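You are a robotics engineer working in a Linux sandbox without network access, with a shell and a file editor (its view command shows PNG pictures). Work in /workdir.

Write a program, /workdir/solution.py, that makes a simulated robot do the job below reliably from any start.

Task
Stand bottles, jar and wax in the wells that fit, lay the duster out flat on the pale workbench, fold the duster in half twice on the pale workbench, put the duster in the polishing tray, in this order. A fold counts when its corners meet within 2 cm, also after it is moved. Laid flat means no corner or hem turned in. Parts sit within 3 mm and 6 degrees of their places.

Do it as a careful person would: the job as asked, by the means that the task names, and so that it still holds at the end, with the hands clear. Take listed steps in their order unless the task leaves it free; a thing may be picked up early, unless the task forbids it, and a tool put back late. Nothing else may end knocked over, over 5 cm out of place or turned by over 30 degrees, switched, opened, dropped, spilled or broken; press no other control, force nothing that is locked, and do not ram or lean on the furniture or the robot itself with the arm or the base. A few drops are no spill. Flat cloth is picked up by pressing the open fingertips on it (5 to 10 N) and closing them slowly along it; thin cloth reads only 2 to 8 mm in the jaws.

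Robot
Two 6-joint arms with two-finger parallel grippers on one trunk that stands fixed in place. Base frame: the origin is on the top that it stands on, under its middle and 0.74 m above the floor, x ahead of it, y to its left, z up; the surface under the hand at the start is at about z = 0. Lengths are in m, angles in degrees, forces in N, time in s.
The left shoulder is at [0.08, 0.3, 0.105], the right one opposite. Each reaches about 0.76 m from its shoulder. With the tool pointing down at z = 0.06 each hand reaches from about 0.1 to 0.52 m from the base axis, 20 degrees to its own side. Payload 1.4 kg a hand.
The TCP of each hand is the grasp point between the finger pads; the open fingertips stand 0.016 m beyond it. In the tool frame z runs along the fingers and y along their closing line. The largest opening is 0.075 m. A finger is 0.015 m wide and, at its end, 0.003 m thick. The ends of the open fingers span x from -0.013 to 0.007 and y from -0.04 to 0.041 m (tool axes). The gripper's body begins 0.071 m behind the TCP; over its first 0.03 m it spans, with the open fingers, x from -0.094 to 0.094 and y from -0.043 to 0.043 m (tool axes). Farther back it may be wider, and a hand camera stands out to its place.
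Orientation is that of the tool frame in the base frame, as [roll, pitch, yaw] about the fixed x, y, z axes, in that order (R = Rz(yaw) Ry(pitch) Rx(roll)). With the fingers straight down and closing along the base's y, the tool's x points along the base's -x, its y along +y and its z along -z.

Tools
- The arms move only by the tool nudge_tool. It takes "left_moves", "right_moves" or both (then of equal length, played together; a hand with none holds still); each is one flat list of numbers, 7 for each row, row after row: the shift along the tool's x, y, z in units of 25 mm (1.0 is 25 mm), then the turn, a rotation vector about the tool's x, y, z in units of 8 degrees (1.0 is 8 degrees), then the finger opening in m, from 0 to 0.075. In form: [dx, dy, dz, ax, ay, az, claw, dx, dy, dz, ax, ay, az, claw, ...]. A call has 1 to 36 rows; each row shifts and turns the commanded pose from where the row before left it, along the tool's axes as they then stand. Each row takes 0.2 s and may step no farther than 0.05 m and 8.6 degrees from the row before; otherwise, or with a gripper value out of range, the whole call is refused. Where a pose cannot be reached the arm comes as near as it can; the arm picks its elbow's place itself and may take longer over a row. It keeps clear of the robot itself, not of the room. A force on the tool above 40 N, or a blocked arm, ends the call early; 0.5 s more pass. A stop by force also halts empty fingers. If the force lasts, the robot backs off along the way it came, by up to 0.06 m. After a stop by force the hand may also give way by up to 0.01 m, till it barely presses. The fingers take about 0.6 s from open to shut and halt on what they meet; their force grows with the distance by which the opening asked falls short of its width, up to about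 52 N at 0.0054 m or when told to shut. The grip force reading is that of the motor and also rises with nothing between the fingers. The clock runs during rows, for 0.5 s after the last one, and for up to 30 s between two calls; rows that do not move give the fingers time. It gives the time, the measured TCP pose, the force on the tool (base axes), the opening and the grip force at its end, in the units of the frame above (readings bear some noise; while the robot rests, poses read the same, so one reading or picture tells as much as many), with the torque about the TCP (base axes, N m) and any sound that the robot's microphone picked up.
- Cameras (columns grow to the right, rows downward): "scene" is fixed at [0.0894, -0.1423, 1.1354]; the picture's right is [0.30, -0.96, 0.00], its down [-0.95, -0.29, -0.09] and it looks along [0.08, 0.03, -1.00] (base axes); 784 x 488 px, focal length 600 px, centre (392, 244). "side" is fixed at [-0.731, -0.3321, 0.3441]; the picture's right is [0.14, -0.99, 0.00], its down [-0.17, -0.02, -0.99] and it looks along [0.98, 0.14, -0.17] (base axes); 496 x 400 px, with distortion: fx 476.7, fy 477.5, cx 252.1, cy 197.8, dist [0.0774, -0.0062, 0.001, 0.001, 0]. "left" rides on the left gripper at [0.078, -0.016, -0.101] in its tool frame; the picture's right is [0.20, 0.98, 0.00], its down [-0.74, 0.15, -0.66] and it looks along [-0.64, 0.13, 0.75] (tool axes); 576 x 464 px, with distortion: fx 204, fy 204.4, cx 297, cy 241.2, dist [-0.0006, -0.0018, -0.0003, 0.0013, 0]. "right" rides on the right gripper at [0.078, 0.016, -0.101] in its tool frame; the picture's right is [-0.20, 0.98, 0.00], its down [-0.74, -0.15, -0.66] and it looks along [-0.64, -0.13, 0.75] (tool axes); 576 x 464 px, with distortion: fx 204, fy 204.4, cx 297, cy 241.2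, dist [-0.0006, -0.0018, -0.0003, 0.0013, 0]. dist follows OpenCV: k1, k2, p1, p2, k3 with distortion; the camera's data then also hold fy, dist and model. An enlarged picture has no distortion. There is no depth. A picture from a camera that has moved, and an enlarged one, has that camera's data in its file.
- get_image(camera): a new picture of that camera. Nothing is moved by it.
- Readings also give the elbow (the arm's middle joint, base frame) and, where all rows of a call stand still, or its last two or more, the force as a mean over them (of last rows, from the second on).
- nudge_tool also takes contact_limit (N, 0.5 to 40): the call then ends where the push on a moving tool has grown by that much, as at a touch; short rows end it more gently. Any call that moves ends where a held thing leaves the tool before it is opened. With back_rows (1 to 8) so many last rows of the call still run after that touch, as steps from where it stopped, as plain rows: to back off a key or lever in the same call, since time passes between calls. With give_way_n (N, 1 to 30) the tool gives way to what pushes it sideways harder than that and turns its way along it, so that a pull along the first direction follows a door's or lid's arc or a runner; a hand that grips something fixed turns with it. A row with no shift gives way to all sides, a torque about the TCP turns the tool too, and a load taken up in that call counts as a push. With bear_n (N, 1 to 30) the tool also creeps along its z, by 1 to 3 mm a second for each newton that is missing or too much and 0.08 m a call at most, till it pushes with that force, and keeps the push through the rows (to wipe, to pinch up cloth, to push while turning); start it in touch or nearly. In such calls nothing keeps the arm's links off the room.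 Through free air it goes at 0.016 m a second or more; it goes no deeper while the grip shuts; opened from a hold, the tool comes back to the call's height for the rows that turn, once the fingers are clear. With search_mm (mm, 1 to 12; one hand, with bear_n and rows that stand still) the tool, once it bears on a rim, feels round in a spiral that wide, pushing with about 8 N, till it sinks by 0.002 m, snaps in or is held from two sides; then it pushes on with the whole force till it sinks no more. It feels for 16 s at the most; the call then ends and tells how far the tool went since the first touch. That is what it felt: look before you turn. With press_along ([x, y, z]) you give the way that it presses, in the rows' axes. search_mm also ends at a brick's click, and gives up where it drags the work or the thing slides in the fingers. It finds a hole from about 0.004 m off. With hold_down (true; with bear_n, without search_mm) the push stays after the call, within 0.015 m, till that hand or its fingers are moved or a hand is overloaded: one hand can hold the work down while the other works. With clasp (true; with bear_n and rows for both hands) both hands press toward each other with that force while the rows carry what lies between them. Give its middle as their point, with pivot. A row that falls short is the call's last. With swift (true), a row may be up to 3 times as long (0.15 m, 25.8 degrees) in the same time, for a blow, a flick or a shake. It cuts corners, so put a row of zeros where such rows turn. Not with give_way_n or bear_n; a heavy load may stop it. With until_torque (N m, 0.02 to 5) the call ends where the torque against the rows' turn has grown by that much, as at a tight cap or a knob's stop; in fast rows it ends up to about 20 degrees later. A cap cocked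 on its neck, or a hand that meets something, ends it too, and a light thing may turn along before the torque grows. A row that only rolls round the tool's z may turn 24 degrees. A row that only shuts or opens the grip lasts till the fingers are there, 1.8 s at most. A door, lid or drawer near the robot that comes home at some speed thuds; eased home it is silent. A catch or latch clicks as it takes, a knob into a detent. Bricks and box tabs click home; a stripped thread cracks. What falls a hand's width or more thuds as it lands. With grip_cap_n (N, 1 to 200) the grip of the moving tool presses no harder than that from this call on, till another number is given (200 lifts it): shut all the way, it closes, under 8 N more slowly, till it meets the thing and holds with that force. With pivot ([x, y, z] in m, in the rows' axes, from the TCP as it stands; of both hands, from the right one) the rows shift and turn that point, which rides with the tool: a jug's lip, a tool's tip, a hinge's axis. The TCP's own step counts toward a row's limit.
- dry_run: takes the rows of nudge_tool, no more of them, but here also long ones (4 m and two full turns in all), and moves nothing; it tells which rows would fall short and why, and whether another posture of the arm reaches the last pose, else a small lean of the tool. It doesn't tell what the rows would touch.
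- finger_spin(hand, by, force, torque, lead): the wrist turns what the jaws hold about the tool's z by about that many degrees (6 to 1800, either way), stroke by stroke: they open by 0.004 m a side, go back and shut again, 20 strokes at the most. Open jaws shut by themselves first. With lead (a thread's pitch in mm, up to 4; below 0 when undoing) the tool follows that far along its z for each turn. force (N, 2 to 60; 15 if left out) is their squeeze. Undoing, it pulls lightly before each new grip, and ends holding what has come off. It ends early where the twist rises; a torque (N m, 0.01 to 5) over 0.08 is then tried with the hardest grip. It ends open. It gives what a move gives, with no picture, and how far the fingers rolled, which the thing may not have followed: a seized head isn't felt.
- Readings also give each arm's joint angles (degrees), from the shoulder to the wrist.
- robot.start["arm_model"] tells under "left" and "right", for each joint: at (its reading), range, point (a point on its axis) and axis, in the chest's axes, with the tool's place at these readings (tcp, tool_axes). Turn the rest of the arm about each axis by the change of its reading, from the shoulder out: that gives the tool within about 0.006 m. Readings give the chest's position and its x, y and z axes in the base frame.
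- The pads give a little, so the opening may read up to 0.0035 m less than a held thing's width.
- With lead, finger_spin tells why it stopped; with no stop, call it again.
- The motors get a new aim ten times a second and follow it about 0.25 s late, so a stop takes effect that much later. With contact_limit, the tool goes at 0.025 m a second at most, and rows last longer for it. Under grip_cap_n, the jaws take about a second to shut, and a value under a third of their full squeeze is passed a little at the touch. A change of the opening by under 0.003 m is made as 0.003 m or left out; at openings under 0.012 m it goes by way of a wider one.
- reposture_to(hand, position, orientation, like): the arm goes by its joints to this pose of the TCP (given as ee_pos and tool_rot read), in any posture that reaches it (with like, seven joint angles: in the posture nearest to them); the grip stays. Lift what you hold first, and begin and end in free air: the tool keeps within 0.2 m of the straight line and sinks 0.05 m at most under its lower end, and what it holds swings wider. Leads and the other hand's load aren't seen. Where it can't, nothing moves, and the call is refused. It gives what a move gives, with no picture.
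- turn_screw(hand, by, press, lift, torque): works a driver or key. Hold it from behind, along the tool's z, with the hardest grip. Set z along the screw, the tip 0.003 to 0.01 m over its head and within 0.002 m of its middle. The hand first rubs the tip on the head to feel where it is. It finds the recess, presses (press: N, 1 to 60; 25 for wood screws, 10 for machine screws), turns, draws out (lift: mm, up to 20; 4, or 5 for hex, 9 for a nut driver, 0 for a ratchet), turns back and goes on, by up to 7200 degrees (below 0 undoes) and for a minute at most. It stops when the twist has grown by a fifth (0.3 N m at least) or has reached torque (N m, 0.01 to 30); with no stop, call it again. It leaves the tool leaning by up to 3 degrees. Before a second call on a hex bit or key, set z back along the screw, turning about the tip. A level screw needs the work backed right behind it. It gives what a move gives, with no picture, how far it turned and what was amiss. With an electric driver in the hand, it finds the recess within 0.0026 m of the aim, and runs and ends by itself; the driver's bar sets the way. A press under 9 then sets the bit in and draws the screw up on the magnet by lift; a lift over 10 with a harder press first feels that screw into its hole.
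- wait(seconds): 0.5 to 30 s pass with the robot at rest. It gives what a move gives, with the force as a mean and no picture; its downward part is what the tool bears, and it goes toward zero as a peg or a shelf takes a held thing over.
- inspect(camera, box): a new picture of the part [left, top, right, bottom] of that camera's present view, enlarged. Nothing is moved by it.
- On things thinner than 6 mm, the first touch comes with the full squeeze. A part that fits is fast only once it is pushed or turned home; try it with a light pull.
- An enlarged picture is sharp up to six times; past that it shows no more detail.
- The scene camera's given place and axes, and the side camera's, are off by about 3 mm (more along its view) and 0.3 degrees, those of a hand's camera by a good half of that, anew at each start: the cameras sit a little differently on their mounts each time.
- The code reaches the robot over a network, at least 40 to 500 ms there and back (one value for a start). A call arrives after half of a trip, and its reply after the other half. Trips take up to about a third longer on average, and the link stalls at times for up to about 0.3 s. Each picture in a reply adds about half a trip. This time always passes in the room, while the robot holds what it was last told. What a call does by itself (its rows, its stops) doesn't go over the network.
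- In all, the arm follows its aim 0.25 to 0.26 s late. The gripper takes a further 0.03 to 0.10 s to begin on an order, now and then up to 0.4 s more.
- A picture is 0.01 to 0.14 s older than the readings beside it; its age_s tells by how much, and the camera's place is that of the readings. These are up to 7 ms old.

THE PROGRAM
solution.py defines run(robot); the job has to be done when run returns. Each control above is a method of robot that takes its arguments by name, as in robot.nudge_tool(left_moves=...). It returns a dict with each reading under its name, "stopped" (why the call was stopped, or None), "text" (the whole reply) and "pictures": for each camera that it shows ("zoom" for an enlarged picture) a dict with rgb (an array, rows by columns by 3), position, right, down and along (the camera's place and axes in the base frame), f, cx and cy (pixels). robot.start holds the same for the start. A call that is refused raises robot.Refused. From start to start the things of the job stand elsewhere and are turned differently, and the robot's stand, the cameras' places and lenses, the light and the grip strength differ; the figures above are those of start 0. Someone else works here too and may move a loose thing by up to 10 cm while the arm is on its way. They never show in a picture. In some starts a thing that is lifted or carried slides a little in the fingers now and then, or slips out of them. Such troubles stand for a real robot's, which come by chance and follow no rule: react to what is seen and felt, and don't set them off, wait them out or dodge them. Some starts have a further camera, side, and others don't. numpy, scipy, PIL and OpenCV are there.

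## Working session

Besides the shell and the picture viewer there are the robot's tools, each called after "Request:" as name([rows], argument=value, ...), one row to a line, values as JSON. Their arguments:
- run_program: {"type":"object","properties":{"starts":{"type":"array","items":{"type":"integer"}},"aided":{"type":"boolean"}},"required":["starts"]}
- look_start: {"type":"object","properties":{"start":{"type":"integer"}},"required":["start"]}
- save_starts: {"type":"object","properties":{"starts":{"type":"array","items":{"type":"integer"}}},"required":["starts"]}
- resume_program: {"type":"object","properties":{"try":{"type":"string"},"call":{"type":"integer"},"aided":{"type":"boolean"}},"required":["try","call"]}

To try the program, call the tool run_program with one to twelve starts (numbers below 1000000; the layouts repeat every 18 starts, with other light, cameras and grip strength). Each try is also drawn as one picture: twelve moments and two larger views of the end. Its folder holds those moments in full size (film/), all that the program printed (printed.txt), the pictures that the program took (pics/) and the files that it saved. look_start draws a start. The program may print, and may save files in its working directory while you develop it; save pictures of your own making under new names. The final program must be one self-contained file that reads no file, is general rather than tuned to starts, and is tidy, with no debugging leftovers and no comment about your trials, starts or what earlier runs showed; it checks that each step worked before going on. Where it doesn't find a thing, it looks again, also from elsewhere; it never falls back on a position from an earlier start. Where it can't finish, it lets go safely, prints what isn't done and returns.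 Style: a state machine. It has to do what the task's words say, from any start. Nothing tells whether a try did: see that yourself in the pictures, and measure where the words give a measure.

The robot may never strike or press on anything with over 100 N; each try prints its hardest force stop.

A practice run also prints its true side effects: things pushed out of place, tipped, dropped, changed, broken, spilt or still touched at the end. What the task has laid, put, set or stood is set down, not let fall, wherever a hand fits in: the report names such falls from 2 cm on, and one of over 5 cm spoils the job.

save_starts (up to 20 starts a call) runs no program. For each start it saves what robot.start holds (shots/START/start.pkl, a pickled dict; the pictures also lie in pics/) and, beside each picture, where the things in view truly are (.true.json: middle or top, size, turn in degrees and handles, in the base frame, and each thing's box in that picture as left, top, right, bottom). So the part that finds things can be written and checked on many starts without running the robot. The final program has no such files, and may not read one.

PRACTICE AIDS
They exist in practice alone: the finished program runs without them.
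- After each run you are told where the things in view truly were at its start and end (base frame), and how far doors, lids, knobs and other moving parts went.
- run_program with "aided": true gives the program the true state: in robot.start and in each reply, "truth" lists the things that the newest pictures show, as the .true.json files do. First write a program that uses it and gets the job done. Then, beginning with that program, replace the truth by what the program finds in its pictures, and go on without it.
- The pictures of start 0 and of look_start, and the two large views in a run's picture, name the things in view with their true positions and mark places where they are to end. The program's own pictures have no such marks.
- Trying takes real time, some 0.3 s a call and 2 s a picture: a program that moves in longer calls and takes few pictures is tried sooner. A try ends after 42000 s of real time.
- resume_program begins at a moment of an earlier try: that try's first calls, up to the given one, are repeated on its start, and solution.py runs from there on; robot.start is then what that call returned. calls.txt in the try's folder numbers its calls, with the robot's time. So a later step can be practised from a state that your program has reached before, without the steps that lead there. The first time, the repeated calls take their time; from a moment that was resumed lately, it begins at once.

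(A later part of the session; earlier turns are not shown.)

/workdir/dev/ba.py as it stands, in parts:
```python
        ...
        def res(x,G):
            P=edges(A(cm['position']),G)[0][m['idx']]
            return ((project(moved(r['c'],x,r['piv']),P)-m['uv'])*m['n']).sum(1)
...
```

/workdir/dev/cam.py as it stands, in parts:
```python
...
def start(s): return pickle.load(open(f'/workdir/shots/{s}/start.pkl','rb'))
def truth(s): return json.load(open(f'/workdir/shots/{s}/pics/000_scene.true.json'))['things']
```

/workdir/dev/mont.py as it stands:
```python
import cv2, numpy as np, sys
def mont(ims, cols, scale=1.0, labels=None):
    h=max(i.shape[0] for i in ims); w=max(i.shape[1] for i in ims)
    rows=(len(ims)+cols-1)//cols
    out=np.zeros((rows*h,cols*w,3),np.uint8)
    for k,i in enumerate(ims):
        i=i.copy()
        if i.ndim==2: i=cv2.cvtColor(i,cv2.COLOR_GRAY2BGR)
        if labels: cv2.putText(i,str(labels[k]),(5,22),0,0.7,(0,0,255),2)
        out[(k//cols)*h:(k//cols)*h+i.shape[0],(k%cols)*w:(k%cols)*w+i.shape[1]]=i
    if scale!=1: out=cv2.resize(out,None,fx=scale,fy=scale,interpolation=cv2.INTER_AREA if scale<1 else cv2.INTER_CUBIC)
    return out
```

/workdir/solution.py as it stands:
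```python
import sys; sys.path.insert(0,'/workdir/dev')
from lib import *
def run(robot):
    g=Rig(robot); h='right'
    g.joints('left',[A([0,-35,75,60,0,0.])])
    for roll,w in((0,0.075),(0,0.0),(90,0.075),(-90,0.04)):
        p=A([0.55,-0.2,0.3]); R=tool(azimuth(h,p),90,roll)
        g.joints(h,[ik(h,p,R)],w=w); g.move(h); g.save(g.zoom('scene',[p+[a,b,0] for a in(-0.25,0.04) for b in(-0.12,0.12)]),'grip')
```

View /workdir/view/m.png

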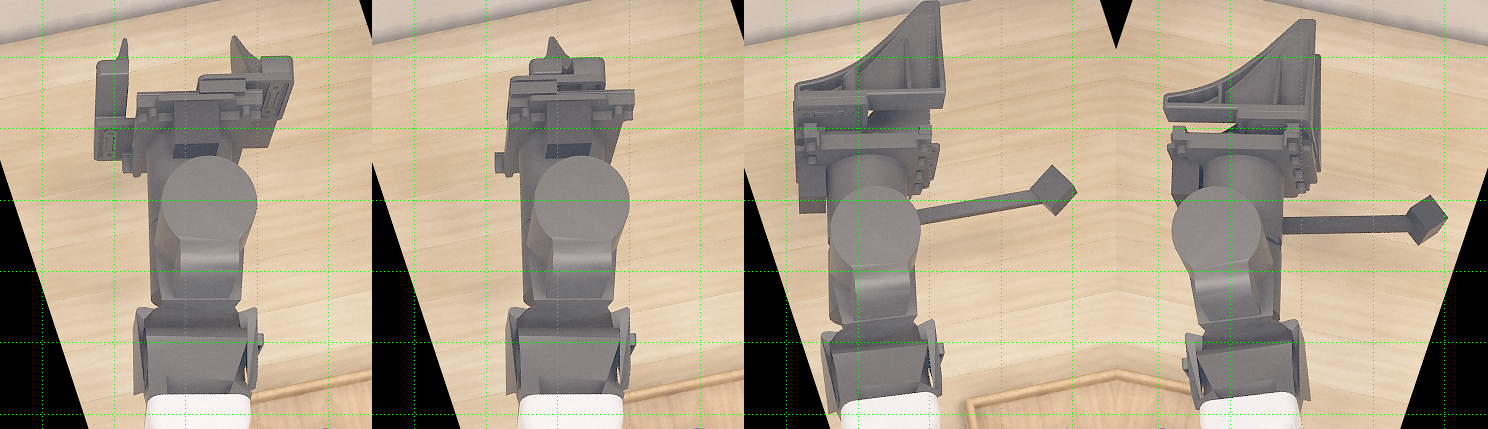

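```bash
cd /workdir; mkdir -p parts; cat > parts/10_base.py <<'E'
"""Stand four containers in their wells, spread and fold a duster, and put it in the tray."""
import itertools

import cv2
import numpy as np
from scipy import ndimage
from scipy.optimize import least_squares

# ------------------------------------------------------------------ geometry

UP = np.array([0.0, 0.0, 1.0])


class Setback(Exception):
    """A step did not work out; the state machine decides what follows."""


def vec(*parts):
    return np.hstack(parts).astype(float)


def unit(v):
    v = np.asarray(v, float)
    return v / (np.linalg.norm(v) + 1e-12)


def dist(a, b):
    return float(np.linalg.norm(np.asarray(a, float) - b))


def wrap(angle, period=360.0):
    return (angle + period / 2) % period - period / 2


def heading(v):
    return float(np.degrees(np.arctan2(v[1], v[0])))


def toward(angle):
    return np.array([np.cos(np.radians(angle)), np.sin(np.radians(angle))])


def rot_x(angle):
    c, s = np.cos(np.radians(angle)), np.sin(np.radians(angle))
    return np.array([[1, 0, 0], [0, c, -s], [0, s, c]])


def rot_y(angle):
    c, s = np.cos(np.radians(angle)), np.sin(np.radians(angle))
    return np.array([[c, 0, s], [0, 1, 0], [-s, 0, c]])


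def rot_z(angle):
    c, s = np.cos(np.radians(angle)), np.sin(np.radians(angle))
    return np.array([[c, -s, 0], [s, c, 0], [0, 0, 1]])


def rot(vector):
    """Rotation matrix of a rotation vector in degrees."""
    return cv2.Rodrigues(np.radians(np.asarray(vector, float)))[0]


def rotvec(R):
    """Rotation vector of a rotation matrix, in degrees."""
    axis = np.array([R[2, 1] - R[1, 2], R[0, 2] - R[2, 0], R[1, 0] - R[0, 1]]) / 2
    sine = np.linalg.norm(axis)
    return axis * np.degrees(np.arctan2(sine, (np.trace(R) - 1) / 2)) / max(sine, 1e-12)


def upright(yaw):
    """Tool pointing straight down, its camera looking along the heading yaw."""
    return rot_z(yaw) @ np.diag([-1.0, 1.0, -1.0])


def leaning(yaw, lean, lean_heading):
    """As upright, with the fingertips swung out by lean toward lean_heading."""
    return rot_z(lean_heading) @ rot_y(-lean) @ upright(yaw - lean_heading)


# ------------------------------------------------------------------- cameras

def project(cam, points):
    d = np.asarray(points, float) - cam["position"]
    z = np.maximum(d @ cam["along"], 1e-4)
    x, y = d @ cam["right"] / z, d @ cam["down"] / z
    if cam.get("dist") is not None:
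        k1, k2, p1, p2, k3 = cam["dist"]
        xs, ys = np.clip(x, -2, 2), np.clip(y, -2, 2)
        r2 = xs * xs + ys * ys
        gain = 1 + r2 * (k1 + r2 * (k2 + r2 * k3))
        x, y = (x * gain + 2 * p1 * xs * ys + p2 * (r2 + 2 * xs * xs),
                y * gain + p1 * (r2 + 2 * ys * ys) + 2 * p2 * xs * ys)
    return np.stack([cam["f"] * x + cam["cx"], cam.get("fy", cam["f"]) * y + cam["cy"]], -1)


def in_picture(cam, pixels, border=0):
    rows, cols = cam["rgb"].shape[:2]
    return ((pixels > border) & (pixels < [cols - border, rows - border])).all(-1)


def sample(image, pixels):
    """Image values at pixel places given in an array of any shape."""
    shape = pixels.shape[:-1]
    flat = (pixels.reshape(-1, 2) - 0.5).astype(np.float32)
    count = len(flat)
    flat = np.vstack([flat, np.zeros((1000 - count % 1000, 2), np.float32)]).reshape(-1, 1000, 2)
    values = cv2.remap(image, flat[..., 0], flat[..., 1], cv2.INTER_LINEAR, borderMode=cv2.BORDER_REPLICATE)
    return values.reshape(-1, *image.shape[2:])[:count].reshape(*shape, *image.shape[2:])


def carried(cam, R, shift):
    """The camera after the rigid motion x -> R x + shift."""
    return dict(cam, position=R @ cam["position"] + shift,
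                right=R @ cam["right"], down=R @ cam["down"], along=R @ cam["along"])


def nudged(cam, change, pivot):
    """The camera shifted (mm) and turned (degrees) about a pivot."""
    R = rot(change[3:])
    return carried(cam, R, pivot - R @ pivot + change[:3] / 1000)


class Grid:
    """A top-down raster of part of the bench; rows run along x, columns along y."""

    def __init__(self, low, high, cell):
        self.low, self.cell = np.array(low, float), cell
        self.shape = tuple(np.ceil((np.array(high) - low) / cell).astype(int))

    def places(self):
        return self.place(np.moveaxis(np.indices(self.shape), 0, -1))

    def place(self, index):
        return self.low + np.asarray(index) * self.cell

    def index(self, place):
        return (np.asarray(place)[..., :2] - self.low) / self.cell

    def read(self, raster, place):
        i = np.clip(np.rint(self.index(place)).astype(int), 0, np.array(self.shape) - 1)
        return raster[i[..., 0], i[..., 1]]

    def picture(self, cam, z=0.0):
        """The camera's picture laid on the plane z, and which cells it covers."""
        points = np.dstack([self.places(), np.full(self.shape, z)])
        pixels = project(cam, points)
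        shrink = self.cell * cam["f"] / max(cam["position"][2], 0.1)
        rgb = cv2.GaussianBlur(cam["rgb"], (0, 0), 0.4 * shrink) if shrink > 1.5 else cam["rgb"]
        return sample(rgb, pixels), in_picture(cam, pixels, 1)

E
cat > parts/20_arm.py <<'E'

# ---------------------------------------------------------------------- arms

UPPER_ARM, FOREARM, FOREARM_BEND, WRIST = 0.264, 0.2523, 13.76, 0.0738
WRIST_TO_TCP = np.array([0.044, 0.0, 0.1667])
FINGERTIP = np.array([-0.003, 0.0, 0.016])
JOINT_LOW = np.array([-140.0, -80.0, 26.0, -83.0, -80.0, -113.0])
JOINT_HIGH = np.array([140.0, 112.0, 168.0, 83.0, 80.0, 113.0])
OPEN = 0.075
# Spread of the errors that an arm is calibrated for: joint zeros (degrees), base shift (mm),
# base tilt (degrees), elbow sag (degrees per metre of lever), camera mount (mm, degrees).
ERROR_SPREAD = vec([0.4, 0.5, 1.0, 3, 2.5, 3], [10, 8, 3], [0.25, 0.25], [2.0], [1.7] * 3, [0.2] * 3)


def chain(axis, q):
    """TCP, tool axes and the places of shoulder, elbow, wrist and hand for joint angles q."""
    turn = rot_z(q[0])
    shoulder = axis + 0.02 * turn[:, 0]
    elbow = shoulder + UPPER_ARM * turn @ rot_y(q[1])[:, 2]
    wrist = elbow + FOREARM * turn @ rot_y(q[1] + q[2] - FOREARM_BEND)[:, 2]
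    pitch = turn @ rot_y(q[1] + q[2] + q[3])
    hand = wrist + WRIST * pitch[:, 2]
    R = pitch @ rot_x(q[4]) @ rot_z(q[5])
    return hand + R @ WRIST_TO_TCP, R, (shoulder, elbow, wrist, hand)


def solve_chain(axis, p, R):
    """Joint angles for a pose, or None where it is too far."""
    hand = p - R @ WRIST_TO_TCP - axis
    yaw = heading(hand)
    local = rot_z(-yaw) @ R
    swing = np.degrees(np.arcsin(np.clip(-local[1, 2], -1, 1)))
    pitch = wrap(heading([local[2, 2], local[0, 2]]) - 120) + 120
    roll = heading((rot_x(-swing) @ rot_y(-pitch) @ local)[:, 0])
    out, up = vec(np.hypot(hand[0], hand[1]) - 0.02, hand[2]) - WRIST * toward(pitch)[::-1]
    cosine = (out ** 2 + up ** 2 - UPPER_ARM ** 2 - FOREARM ** 2) / (2 * UPPER_ARM * FOREARM)
    if abs(cosine) > 1:
        return None
    bend = np.degrees(np.arccos(cosine))
    shoulder = heading([up, out]) - heading(vec(UPPER_ARM, 0) + FOREARM * toward(bend))
    return vec(yaw, shoulder, bend + FOREARM_BEND, pitch - shoulder - bend - FOREARM_BEND, swing, roll)


def slack(q):
    """Degrees that the nearest joint has left to its limit."""
    return -90.0 if q is None else float(min((q - JOINT_LOW).min(), (JOINT_HIGH - q).min()))


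class Arm:
    """One arm, commanded in true poses; its calibration turns them into motor poses."""

    def __init__(self, rig, name):
        self.rig, self.name = rig, name
        self.side = 1 if name == "left" else -1
        self.axis = np.array([0.06, 0.3 * self.side, 0.105])
        self.errors = np.zeros(len(ERROR_SPREAD))
        self.sightings = []
        self.calibrated = False
        self.width = self.reading("width")
        self.aim = self.motor_pose()

    def reading(self, what):
        return self.rig.reply[f"{self.name}_{what}"]

    def motor_pose(self):
        roll, pitch, yaw = self.reading("tool_rot")
        return vec(self.reading("ee_pos")), rot_z(yaw) @ rot_y(pitch) @ rot_x(roll)

    def motor_joints(self, pose=None):
        return solve_chain(self.axis, *(pose or self.motor_pose()))

    def bearing(self, place):
        return heading(np.asarray(place)[:2] - self.axis[:2])

    def radius(self, place):
        return dist(np.asarray(place)[:2], self.axis[:2])

    @staticmethod
    def joint_errors(q, errors):
        lever = FOREARM * np.sin(np.radians(q[1] + q[2] - FOREARM_BEND)) + 0.1 * np.sin(np.radians(q[1:4].sum()))
        return errors[:6] + vec(0, 0, errors[11] * (lever - 0.25), 0, 0, 0)

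    def true_pose(self, q, errors=None):
        errors = self.errors if errors is None else errors
        p, R, _ = chain(self.axis, q + self.joint_errors(q, errors))
        tilt = rot(vec(errors[9:11], 0))
        return self.axis + tilt @ (p - self.axis) + errors[6:9] / 1000, tilt @ R

    def joints_for(self, p, R):
        untilt = rot(vec(-self.errors[9:11], 0))
        q = solve_chain(self.axis, self.axis + untilt @ (p - self.errors[6:9] / 1000 - self.axis), untilt @ R)
        return None if q is None else q - self.joint_errors(q, self.errors)

    def pose(self):
        return self.true_pose(self.motor_joints())

    def aimed(self):
        return self.true_pose(self.motor_joints(self.aim))

    def tip(self):
        p, R = self.pose()
        return p + R @ FINGERTIP

    def true_camera(self, cam, q, errors=None):
        """A picture of this hand's camera with the camera put where it truly was."""
        errors = self.errors if errors is None else errors
        p0, R0, _ = chain(self.axis, q)
        p, R = self.true_pose(q, errors)
        turn = R @ rot(errors[15:18]) @ R0.T
        offset = R0.T @ (cam["position"] - p0) + errors[12:15] / 1000
        return carried(cam, turn, p + R @ offset - turn @ cam["position"])

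    def learn(self, cam, q, seen, covariance):
        """Add a measured place of the hand camera and fit the arm's errors to all so far."""
        bare = [{k: c[k] for k in ("position", "right", "down", "along")} for c in (cam, seen)]
        weight = np.linalg.inv(np.linalg.cholesky(covariance + np.diag([0.6] * 3 + [0.04] * 3)))
        self.sightings.append((bare[0], q, bare[1], weight))
        self.errors = least_squares(self.misfit, self.errors, loss="soft_l1", f_scale=2.0,
                                    x_scale=ERROR_SPREAD).x

    def misfit(self, errors):
        parts = [errors / ERROR_SPREAD]
        for cam, q, seen, weight in self.sightings:
            model = self.true_camera(cam, q, errors)
            turn = sum(np.outer(model[k], seen[k]) for k in ("right", "down", "along"))
            parts.append(weight @ vec(1000 * (model["position"] - seen["position"]), rotvec(turn)))
        return np.concatenate(parts)

    def spheres(self, q, width):
        """Centres and radii of balls that enclose the arm; the fingers' ten come first."""
        p, R = self.true_pose(q)
        shoulder, elbow, wrist, hand = chain(self.axis, q)[2]
        crank = elbow + 0.06 * rot_z(q[0]) @ rot_y(q[1] + q[2] - 90)[:, 2]
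        finger = [(-0.003, 0.002, 0.008, 0.008), (-0.012, 0.005, -0.012, 0.014), (-0.008, 0.01, -0.036, 0.015),
                  (-0.04, 0.01, -0.035, 0.016), (-0.078, 0.01, -0.05, 0.016)]
        balls = [(x, s * (width / 2 + y), z, r) for x, y, z, r in finger for s in (-1, 1)]
        balls += [(x, y, -0.08, 0.026) for x in (-0.02, -0.07) for y in (-0.02, 0.02)]
        balls += [(0.085, -0.016 * self.side, -0.105, 0.02), (0.035, 0, -0.115, 0.015), (-0.044, 0, -0.12, 0.035)]
        balls = np.array(balls)
        links = [hand, wrist, elbow, crank] + [a + (b - a) * t for a, b in ((shoulder, elbow), (crank, wrist))
                                               for t in (0.25, 0.5, 0.75)]
        return (np.vstack([p + balls[:, :3] @ R.T, links]),
                vec(balls[:, 3], 0.045, 0.05, 0.055, 0.045, [0.04] * 6))

    def line(self, poses, step, turn, start=None):
        """Joint angles, one set for each row, along straight lines through true poses."""
        (p0, R0), path = start or self.aimed(), []
        for p1, R1 in poses:
            spin = rotvec(R0.T @ R1)
            count = int(max(1, np.ceil(dist(p0, p1) / step), np.ceil(np.linalg.norm(spin) / turn)))
            path += [self.joints_for(p0 + (p1 - p0) * k / count, R0 @ rot(spin * k / count))
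                     for k in range(1, count + 1)]
            p0, R0 = p1, R1
        return path

    def sweep(self, q0, q1):
        """Joint angles, one set for each row, along a straight line in joint space."""
        poses = [chain(self.axis, q0 + (q1 - q0) * k / 8)[:2] for k in range(9)]
        longest = max(max(dist(a[0], b[0]) / 0.044, np.linalg.norm(rotvec(a[1].T @ b[1])) / 8)
                      for a, b in zip(poses, poses[1:]))
        count = int(max(1, np.ceil(8 * longest)))
        return [q0 + (q1 - q0) * k / count for k in range(1, count + 1)]

    def rows(self, path, width):
        rows, (p0, R0) = [], self.aim
        for q in path:
            p1, R1, _ = chain(self.axis, q)
            rows.append([*(R0.T @ (p1 - p0) / 0.025), *(rotvec(R0.T @ R1) / 8), width])
            p0, R0 = p1, R1
        return rows

    def play(self, path, width=None, **options):
        """Run a joint path; gives why it was stopped, or None."""
        if min(slack(q) for q in path) < -2:
            raise Setback(f"the {self.name} arm cannot reach along its way")
        self.width = self.width if width is None else width
        for first in range(0, len(path), 36):
            part = path[first:first + 36]
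            stopped = self.rig.nudge(self.name, self.rows(part, self.width), **options)
            free = not stopped and not {"bear_n", "give_way_n"} & set(options)
            self.aim = chain(self.axis, part[-1])[:2] if free else self.motor_pose()
            if stopped:
                return stopped
        return None

    def follow(self, poses, step=0.04, turn=7.5, width=None, **options):
        return self.play(self.line(poses, step, turn), width, **options)

    def shift(self, by, **options):
        p, R = self.aimed()
        return self.follow([(p + by, R)], **options)

    def hold(self, width=None, rows=1, **options):
        """Stand still, with a new opening if one is given."""
        return self.play([self.motor_joints(self.aim)] * rows, width, **options)

    def settle(self, p, R, within=0.001):
        """Take out what the soft joints leave between the tool and a pose."""
        for _ in range(3):
            now, axes = self.pose()
            if dist(now, p) < within and np.linalg.norm(rotvec(axes.T @ R)) < 0.7:
                break
            self.aim = self.motor_pose()
            self.follow([(p, R)])


class Rig:
    """The robot's calls, with the last readings kept."""

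    def __init__(self, robot):
        self.robot, self.reply = robot, robot.start
        self.scene = robot.start["pictures"]["scene"]
        self.arms = [Arm(self, "left"), Arm(self, "right")]

    def nudge(self, name, rows, **options):
        self.reply = self.robot.nudge_tool(**{f"{name}_moves": [float(x) for row in rows for x in row]}, **options)
        return self.reply["stopped"]

    def wait(self, seconds):
        self.reply = self.robot.wait(seconds=seconds)

    def picture(self, camera):
        return self.robot.get_image(camera=camera)["pictures"][camera]

    def close_up(self, camera, view, points, pad=4):
        """An enlarged picture of the part of a view that holds the points."""
        size = np.array(view["rgb"].shape[1::-1])
        pixels = project(view, points)
        low = np.clip(pixels.min(0) - pad, 0, size - 24)
        high = np.clip(pixels.max(0) + pad, low + 24, size)
        return self.robot.inspect(camera=camera, box=[int(v) for v in (*low, *high)])["pictures"]["zoom"]

E
cat > dev/build.py <<'E'
import glob,sys
src=''.join(open(f).read() for f in sorted(glob.glob('/workdir/parts/*.py')))
open('/workdir/dev/core.py','w').write(src)
if len(sys.argv)>1: open('/workdir/solution.py','w').write(src)
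E
cat > dev/t3.py <<'E'
import sys,glob,pickle; sys.path.insert(0,'/workdir/dev')
from mont import *; from core import *; import cam as C
ims=[]
for s in (0,1,8,9,10,13,19,21,26,33,5,16):
    c=C.start(s)['pictures']['scene']; g=Grid([-0.1,-0.65],[0.75,0.85],0.004)
    o,m=g.picture(c); f=np.log(cv2.GaussianBlur(o.astype(np.float32),(0,0),0.7)+4)
    a=f[...,0]-f[...,1]; b=f[...,1]-f[...,2]
    k=g.read
    v=np.dstack([(a-np.median(a[m]))*600+128,(b-np.median(b[m]))*300+128,f[...,1]*0+128]).clip(0,255).astype(np.uint8); v[~m]=0
    ims.append(v[::-1,::-1,::-1].copy())
cv2.imwrite('view/m.png',mont(ims,4))
E
python3 dev/build.py; python3 dev/t3.py
```

```text
(no output)
```

View /workdir/view/m.png

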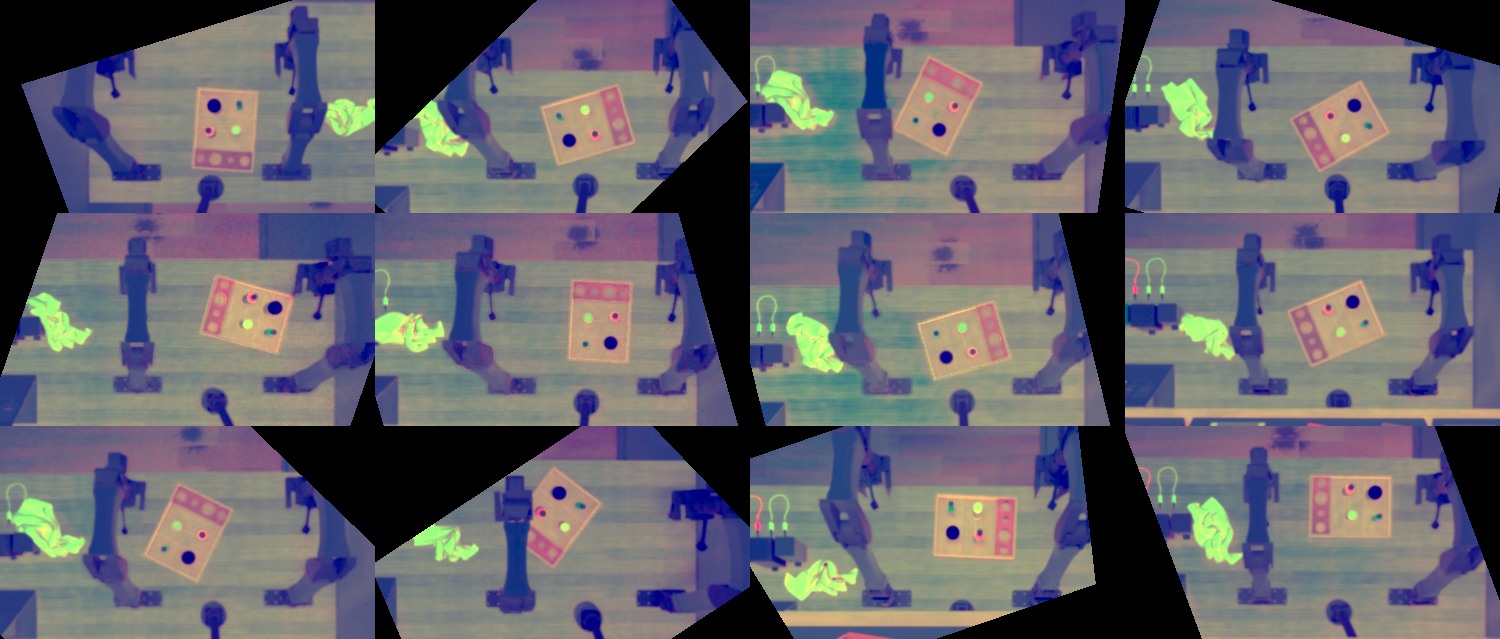

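```bash
cd /workdir; cat > parts/30_tray.py <<'E'

# ------------------------------------------------------ the tray and its things

class Container:
    """A round container: its well (in the tray's axes) and its outline, bottom up."""

    def __init__(self, name, well_x, well_radius, radius, shoulder, cap_radius, height, grip_height):
        self.name, self.well, self.well_radius = name, vec(well_x, 0.116), well_radius
        self.radius, self.shoulder, self.cap_radius = radius, shoulder, cap_radius
        self.height, self.grip_height = height, grip_height
        self.foot = None


FLOOR, RACK_TOP, RIM_TOP, RACK_FRONT = 0.006, 0.0203, 0.028, 0.08
TRAY_HALF, TRAY_INNER = np.array([0.12, 0.16]), np.array([0.1132, 0.1532])


def make_containers():
    return [Container("pumice jar", 0.030, 0.025, 0.024, 0.055, 0.0245, 0.055, 0.041),
            Container("wax stick", 0.089, 0.0165, 0.0155, 0.075, 0.016, 0.075, 0.052),
            Container("oil bottle", -0.030, 0.013, 0.012, 0.052, 0.008, 0.080, 0.042),
            Container("shellac bottle", -0.085, 0.020, 0.019, 0.066, 0.0095, 0.095, 0.052)]


def tints(rgb, blur):
    """Log brightness, redness and yellowness, which the light changes only by a constant."""
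    r, g, b = np.moveaxis(np.log(cv2.GaussianBlur(rgb.astype(np.float32), (0, 0), blur) + 4), -1, 0)
    return g, r - g, g - b


def edge_layers(rgb, blur):
    """The two images in which the tray's edges are sought: brightness and warmth."""
    light, red, yellow = tints(rgb, blur)
    return np.dstack([np.exp(light) / 100, 3 * red + 1.5 * yellow])


class Edges:
    """Points on a model's outlines, with normals, the layer that shows them and their sense."""

    def __init__(self):
        self.parts = []

    def add(self, points, normals, layer, sense, visible=True):
        count = len(points)
        rest = [np.broadcast_to(v, count) for v in (layer, sense, visible)]
        self.parts.append((points, np.broadcast_to(normals, points.shape), *rest))

    def arrays(self):
        return [np.concatenate(column) for column in zip(*self.parts)]


def on_level(points, eye, z):
    """Where the sight lines through the points cross the level z."""
    return points + (eye - points) * ((z - points[..., 2]) / (eye[2] - points[..., 2]))[..., None]


def hidden_by(points, eye, foot, radius, height):
    """Which points an upright cylinder hides from the eye."""
    low, run = points[:, :2], (on_level(points, eye, foot[2] + height) - points)[:, :2]
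    t = np.clip(((foot[:2] - low) * run).sum(1) / ((run ** 2).sum(1) + 1e-12), 0, 1)
    return np.linalg.norm(low + t[:, None] * run - foot[:2], axis=1) < radius


class Tray:
    """The tray's place and the model of its edges, which also serves to locate cameras."""

    def __init__(self, containers):
        self.containers = containers
        self.middle, self.yaw = None, 0.0

    def to_base(self, local):
        return np.asarray(local) @ rot_z(self.yaw).T + vec(self.middle, 0)

    def to_local(self, points):
        return (np.asarray(points) - vec(self.middle, 0)) @ rot_z(self.yaw)

    def outline(self, grow=0.0, z=0.0):
        return self.to_base([vec((TRAY_HALF + grow) * s, z) for s in ((1, 1), (-1, 1), (-1, -1), (1, -1))])

    def well(self, thing):
        return self.to_base(vec(thing.well, FLOOR))

    def gap(self, places):
        """Level distance of places from the tray's outside."""
        local = (np.asarray(places)[..., :2] - self.middle) @ rot_z(self.yaw)[:2, :2]
        return np.linalg.norm(np.maximum(abs(local) - TRAY_HALF, 0), axis=-1)

    def edges(self, eye):
        """The edges that show from the eye: points, normals, layers and senses, in the base frame."""
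        eye_local, model = self.to_local(eye), Edges()
        ring = np.array([vec(toward(a), 0) for a in range(0, 360, 10)])

        def over_rim(points):
            return (abs(on_level(points, eye_local, RIM_TOP)[:, :2]) < TRAY_INNER - 0.003).all(1)

        def straight(axis, at, z, ends, count):
            points = np.column_stack([np.full(count, at), np.linspace(*ends, count), np.full(count, z)])
            return points[:, [1, 0, 2]] if axis else points

        for thing in self.containers:
            top, bottom = (vec(thing.well, z) + thing.well_radius * ring for z in (RACK_TOP, FLOOR))
            past = [np.linalg.norm(on_level(p, eye_local, z)[:, :2] - thing.well, axis=1) - thing.well_radius
                    for p, z in ((top, FLOOR), (bottom, RACK_TOP))]
            model.add(top, ring, 0, np.sign(past[0]), (abs(past[0]) > 0.003) & over_rim(top))
            model.add(bottom, ring, 0, -1, (past[1] < -0.003) & over_rim(bottom))
        front = straight(1, RACK_FRONT, RACK_TOP if eye_local[1] > RACK_FRONT else FLOOR, (-0.1, 0.1), 30)
        model.add(front, [0, -1, 0], 0, 1, over_rim(front))
        for axis, sign in itertools.product((0, 1), (-1, 1)):
            normal, out = sign * np.eye(3)[axis], sign * eye_local[axis]
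            if (axis, sign) != (1, -1):
                ends, count = ((-0.1, 0.1), 30) if axis else ((0.09, 0.143), 10)
                z = RACK_TOP if out < TRAY_INNER[axis] else 0.026
                model.add(straight(axis, sign * TRAY_INNER[axis], z, ends, count), normal, 0, 1)
            span = TRAY_HALF[1 - axis] - 0.015
            z = 0.0236 if out < TRAY_HALF[axis] else 0.005
            model.add(straight(axis, sign * (TRAY_HALF[axis] + 0.0004), z, (-span, span), 32), normal, 1, -1)
        points, normals, layers, senses, visible = model.arrays()
        points, normals = self.to_base(points), normals @ rot_z(self.yaw).T
        for thing in self.containers:
            if thing.foot is not None:
                visible = visible & ~hidden_by(points, eye, thing.foot, thing.radius + 0.005, thing.height + 0.003)
        return points[visible], normals[visible], layers[visible], senses[visible]

    def guess(self, cam):
        """Rough place from a whole scene picture: a warm rectangle with a dark rack at one end."""
        grid = Grid([-0.05, -0.55], [0.75, 0.55], 0.004)
        rgb, seen = grid.picture(cam, 0.015)
        light, red, yellow = tints(rgb, 0.8)
        wood = seen & (yellow > np.percentile(yellow[seen], 45))
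        warm = np.clip((red - np.median(red[wood])) / 0.1, -0.3, 1) * seen
        rack = np.clip((np.median(light[wood]) - light) / 0.5, 0, 1) * np.clip(warm, 0, 1)
        cells = (np.moveaxis(np.indices((113, 113)), 0, -1) - 56) * grid.cell
        best = (-np.inf,)
        for yaw in range(0, 360, 3):
            local = cells @ rot_z(yaw)[:2, :2]
            inside = (abs(local) < TRAY_HALF).all(-1)
            around = (abs(local) < TRAY_HALF + 0.025).all(-1) & ~inside
            end = inside & (local[..., 1] > RACK_FRONT)
            score = sum(cv2.filter2D(layer.astype(np.float32), -1, (a / a.sum() - b / b.sum()).astype(np.float32))
                        for layer, a, b in ((warm, inside, around), (rack, end, inside & ~end)))
            if score.max() > best[0]:
                best = (score.max(), grid.place(np.unravel_index(score.argmax(), score.shape)), yaw)
        _, self.middle, self.yaw = best

    def fit(self, cam):
        """Refine the place in an enlarged scene picture; gives the share of edges that agree."""
        pixel = cam["f"] / cam["position"][2] / 1000
        for reach in (9, 5, 3, 1.5, 1):
            found = EdgeMatch(cam, self.edges(cam["position"]), max(reach * pixel, 2))
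            if found.count < 40:
                return 0.0
            pivot = vec(self.middle, 0)
            fit = least_squares(lambda x: found.misfit(nudged(cam, vec(x[:2], 0, 0, 0, x[2]), pivot)), np.zeros(3),
                                loss="cauchy", f_scale=max(0.5, reach * pixel / 5))
            self.middle, self.yaw = self.middle - fit.x[:2] / 1000, self.yaw - fit.x[2]
        return found.agreement(nudged(cam, vec(fit.x[:2], 0, 0, 0, fit.x[2]), pivot), max(1.0, 0.7 * pixel))

    def locate_camera(self, cam, pivot, spread, search):
        """Where a hand camera truly was, from the tray's edges: camera, covariance and agreement."""
        blocked = finger_mask(cam["rgb"])
        results = []
        for change in self.likely_turns(cam, pivot, blocked) if search else [np.zeros(6)]:
            for reach in (8, 5, 3, 2):
                now = nudged(cam, change, pivot)
                found = EdgeMatch(now, self.edges(now["position"]), reach, blocked)
                if found.count < 25:
                    break
                fit = least_squares(lambda x: vec(found.misfit(nudged(cam, x, pivot)), 0.4 * x / spread), change,
                                    loss="cauchy", f_scale=max(0.4, reach / 5))
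                change = fit.x
            else:
                now = nudged(cam, change, pivot)
                at_camera = np.eye(6)
                at_camera[:3, 3:] = np.radians(1000) * np.cross(np.eye(3), now["position"] - pivot).T
                covariance = at_camera @ np.linalg.inv(fit.jac.T @ fit.jac) @ at_camera.T * 0.5
                results.append((now, covariance, found.agreement(now, 0.8)))
        return max(results, key=lambda r: r[2], default=(cam, None, 0.0))

    def likely_turns(self, cam, pivot, blocked):
        """The few turns of a camera that bring the model's edges nearest to the picture's."""
        points, normals, layers, senses = self.edges(cam["position"])
        across = image_normals(cam, points, normals)
        steps = np.arange(-7.5, 7.6, 1.5)
        changes = np.array([vec(0, 0, 0, turn) for turn in itertools.product(steps, repeat=3)])
        pixels = np.array([project(nudged(cam, x, pivot), points) for x in changes])
        image = edge_layers(cam["rgb"], 2.5)
        jump = (sample(image, pixels + 3 * across) - sample(image, pixels - 3 * across))[:, np.arange(len(points)), layers]
        usable = in_picture(cam, pixels, 3) & (sample(blocked, pixels) == 0)
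        chosen = []
        for k in np.argsort(-(np.clip(jump * senses, -0.3, 0.3) * usable).sum(1)):
            if all(abs(changes[k] - other).max() > 2 for other in chosen):
                chosen.append(changes[k])
                if len(chosen) == 4:
                    break
        return chosen


def finger_mask(rgb):
    """The dark grey gripper in the lower part of a hand picture."""
    smooth = cv2.GaussianBlur(rgb.astype(np.float32), (0, 0), 1.5)
    most, least = smooth.max(2), smooth.min(2)
    mask = (most - least < 0.22 * most + 3) & (most < 110)
    mask[:int(0.41 * len(mask))] = False
    return cv2.dilate(mask.astype(np.uint8), np.ones((9, 9), np.uint8))


def image_normals(cam, points, normals):
    """Unit vectors in the picture across level edges, on the side of their normals."""
    pixels = project(cam, points)
    across = (project(cam, points + 1e-4 * np.cross(normals, UP)) - pixels)[:, ::-1] * [1, -1]
    across /= np.linalg.norm(across, axis=1, keepdims=True) + 1e-12
    return across * np.sign(((project(cam, points + 1e-4 * normals) - pixels) * across).sum(1))[:, None]


def strongest_steps(profiles, offsets):
    """Place and size of the steepest rise in each profile, favouring the middle."""
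    slope, offsets = profiles[:, 2:] - profiles[:, :-2], offsets[1:-1]
    k = np.clip((slope * np.exp(-0.5 * (offsets / offsets[-1]) ** 2)).argmax(1), 1, len(offsets) - 2)
    before, peak, after = (slope[np.arange(len(k)), k + d] for d in (-1, 0, 1))
    fine = 0.5 * (before - after) / np.minimum(before - 2 * peak + after, -1e-9)
    return offsets[k] + np.clip(fine, -1, 1) * (offsets[1] - offsets[0]), peak * (peak >= before) * (peak >= after)


class EdgeMatch:
    """A model's edge points paired with the edges found next to them in a picture."""

    def __init__(self, cam, edges, reach, blocked=None):
        pixels = project(cam, edges[0])
        usable = in_picture(cam, pixels, 3) & (True if blocked is None else sample(blocked, pixels) == 0)
        points, normals, layers, senses, pixels = (a[usable] for a in (*edges, pixels))
        across = image_normals(cam, points, normals)
        offsets = np.arange(-reach - 1, reach + 1.01, 0.5)
        profiles = sample(edge_layers(cam["rgb"], max(0.9, reach / 4)), pixels[:, None] + offsets[:, None] * across[:, None])
        place, size = strongest_steps(profiles[np.arange(len(points)), :, layers] * senses[:, None], offsets)
        good = size > 0.012
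        self.total, self.count = len(points), good.sum()
        self.points, self.across, self.pixels = points[good], across[good], (pixels + place[:, None] * across)[good]
        self.weight = (np.minimum(size / 0.06, 1) * np.where(layers == 1, 0.5, 1))[good]

    def distances(self, cam):
        return ((project(cam, self.points) - self.pixels) * self.across).sum(1)

    def misfit(self, cam):
        return self.distances(cam) * self.weight

    def agreement(self, cam, within):
        return float((abs(self.distances(cam)) < within).sum() / self.total)

E
cat > dev/t4.py <<'E'
import sys,glob,pickle,time; sys.path.insert(0,'/workdir/dev')
from core import *; import cam as C
for s in range(36):
    c=C.start(s)['pictures']['scene']; t=C.truth(s)[0]; tr=Tray(make_containers()); t0=time.time(); tr.guess(c); g=(tr.middle.copy(),tr.yaw); q=tr.fit(c)
    print(s,((g[0]-t['centre'][:2])*1000).round(),wrap(g[1]-t['yaw']),((tr.middle-t['centre'][:2])*1000).round(),round(wrap(tr.yaw-t['yaw']),1),round(q,2),end=' | ' if s%2==0 else '\n')
print(time.time()-t0)
E
python3 dev/build.py; python3 dev/t4.py
```

```text
0 [3. 2.] -179.0 [2. 2.] -179.6 0.46 | 1 [4. 5.] -1.0 [6. 2.] 0.2 0.86
2 [5. 1.] 1.0 [ 5. -4.] 0.4 0.8 | 3 [-18. -55.] -89.0 [-22. -51.] -90.3 0.37
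4 [-4. 10.] 1.0 [-4.  8.] 0.6 0.74 | 5 [0. 2.] 0.0 [-1. -1.] 0.2 0.77
6 [ 5. -3.] 1.0 [-0. -1.] -0.1 0.68 | 7 [-5. -8.] 0.0 [ 0. -9.] 0.3 0.8
8 [0. 1.] 0.0 [3. 0.] 0.7 0.67 | 9 [ 3. -2.] 1.0 [3. 1.] -0.3 0.9
10 [ 2. -7.] 0.0 [ 2. -1.] -0.7 0.79 | 11 [2. 2.] -1.0 [5. 2.] -0.3 0.74
12 [0. 1.] 0.0 [0. 4.] 0.3 0.64 | 13 [-5. -3.] 0.0 [-2. -2.] 0.5 0.69
14 [5. 6.] 0.0 [2. 7.] -0.3 0.87 | 15 [ 20. -60.] -89.0 [ 17. -61.] -90.3 0.43
16 [ 5. -8.] -3.0 [ 8. -3.] -1.0 0.7 | 17 [-11.   1.] -1.0 [-9.  3.] -1.4 0.75
18 [7. 2.] 1.0 [2. 3.] -0.1 0.72 | 19 [-4.  1.] -1.0 [-4. -1.] 0.9 0.61
20 [ 5. -3.] 1.0 [ 6. -7.] 0.3 0.73 | 21 [-22. -59.] -89.0 [-25. -57.] -90.1 0.4
22 [-4. -2.] 1.0 [-2. -5.] 0.5 0.87 | 23 [ 0. -6.] 0.0 [ 0. -7.] 0.2 0.78
24 [1. 5.] 1.0 [-3.  6.] -0.7 0.6 | 25 [-13.  -0.] 0.0 [-11.  -0.] 0.4 0.91
26 [0. 1.] 0.0 [ 1. -4.] 1.3 0.62 | 27 [3. 2.] 1.0 [-0.  7.] -0.5 0.76
28 [-2. -7.] 0.0 [2. 0.] -0.2 0.73 | 29 [ 2. -2.] -1.0 [ 6. -3.] 0.5 0.65
30 [ 0. -3.] 0.0 [-2.  1.] -0.2 0.77 | 31 [3. 5.] 0.0 [5. 4.] 0.3 0.72
32 [5. 2.] 0.0 [2. 0.] -0.3 0.73 | 33 [ 0. -4.] 1.0 [-1.  4.] -0.2 0.57
34 [ 1. -0.] 0.0 [-1.  5.] -0.7 0.7 | 35 [-3. -3.] -1.0 [-2.  0.] -0.7 0.72
0.768075704574585
```

```bash
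cd /workdir; ls; ls parts dev runs; wc -l parts/*.py
```

```text
dev
parts
pics
runs
shots
solution.py
start0
view
dev:
__pycache__
arm1.py
arm2.py
ba.py
build.py
cal1.pkl
cal1.py
cal2.pkl
cal3.pkl
cam.py
core.py
exp.py
kin.py
lib.py
mont.py
mv.py
t1.py
t2.py
t3.py
t4.py
tray.py

parts:
10_base.py
20_arm.py
30_tray.py

runs:
002_start0
004_start0
005_start0
006_start0
007_start0
007_start30
007_start9
008_start1
008_start14
008_start22
009_start1
009_start12
009_start14
009_start22
010_start30
  150 parts/10_base.py
  232 parts/20_arm.py
  248 parts/30_tray.py
  630 total
```

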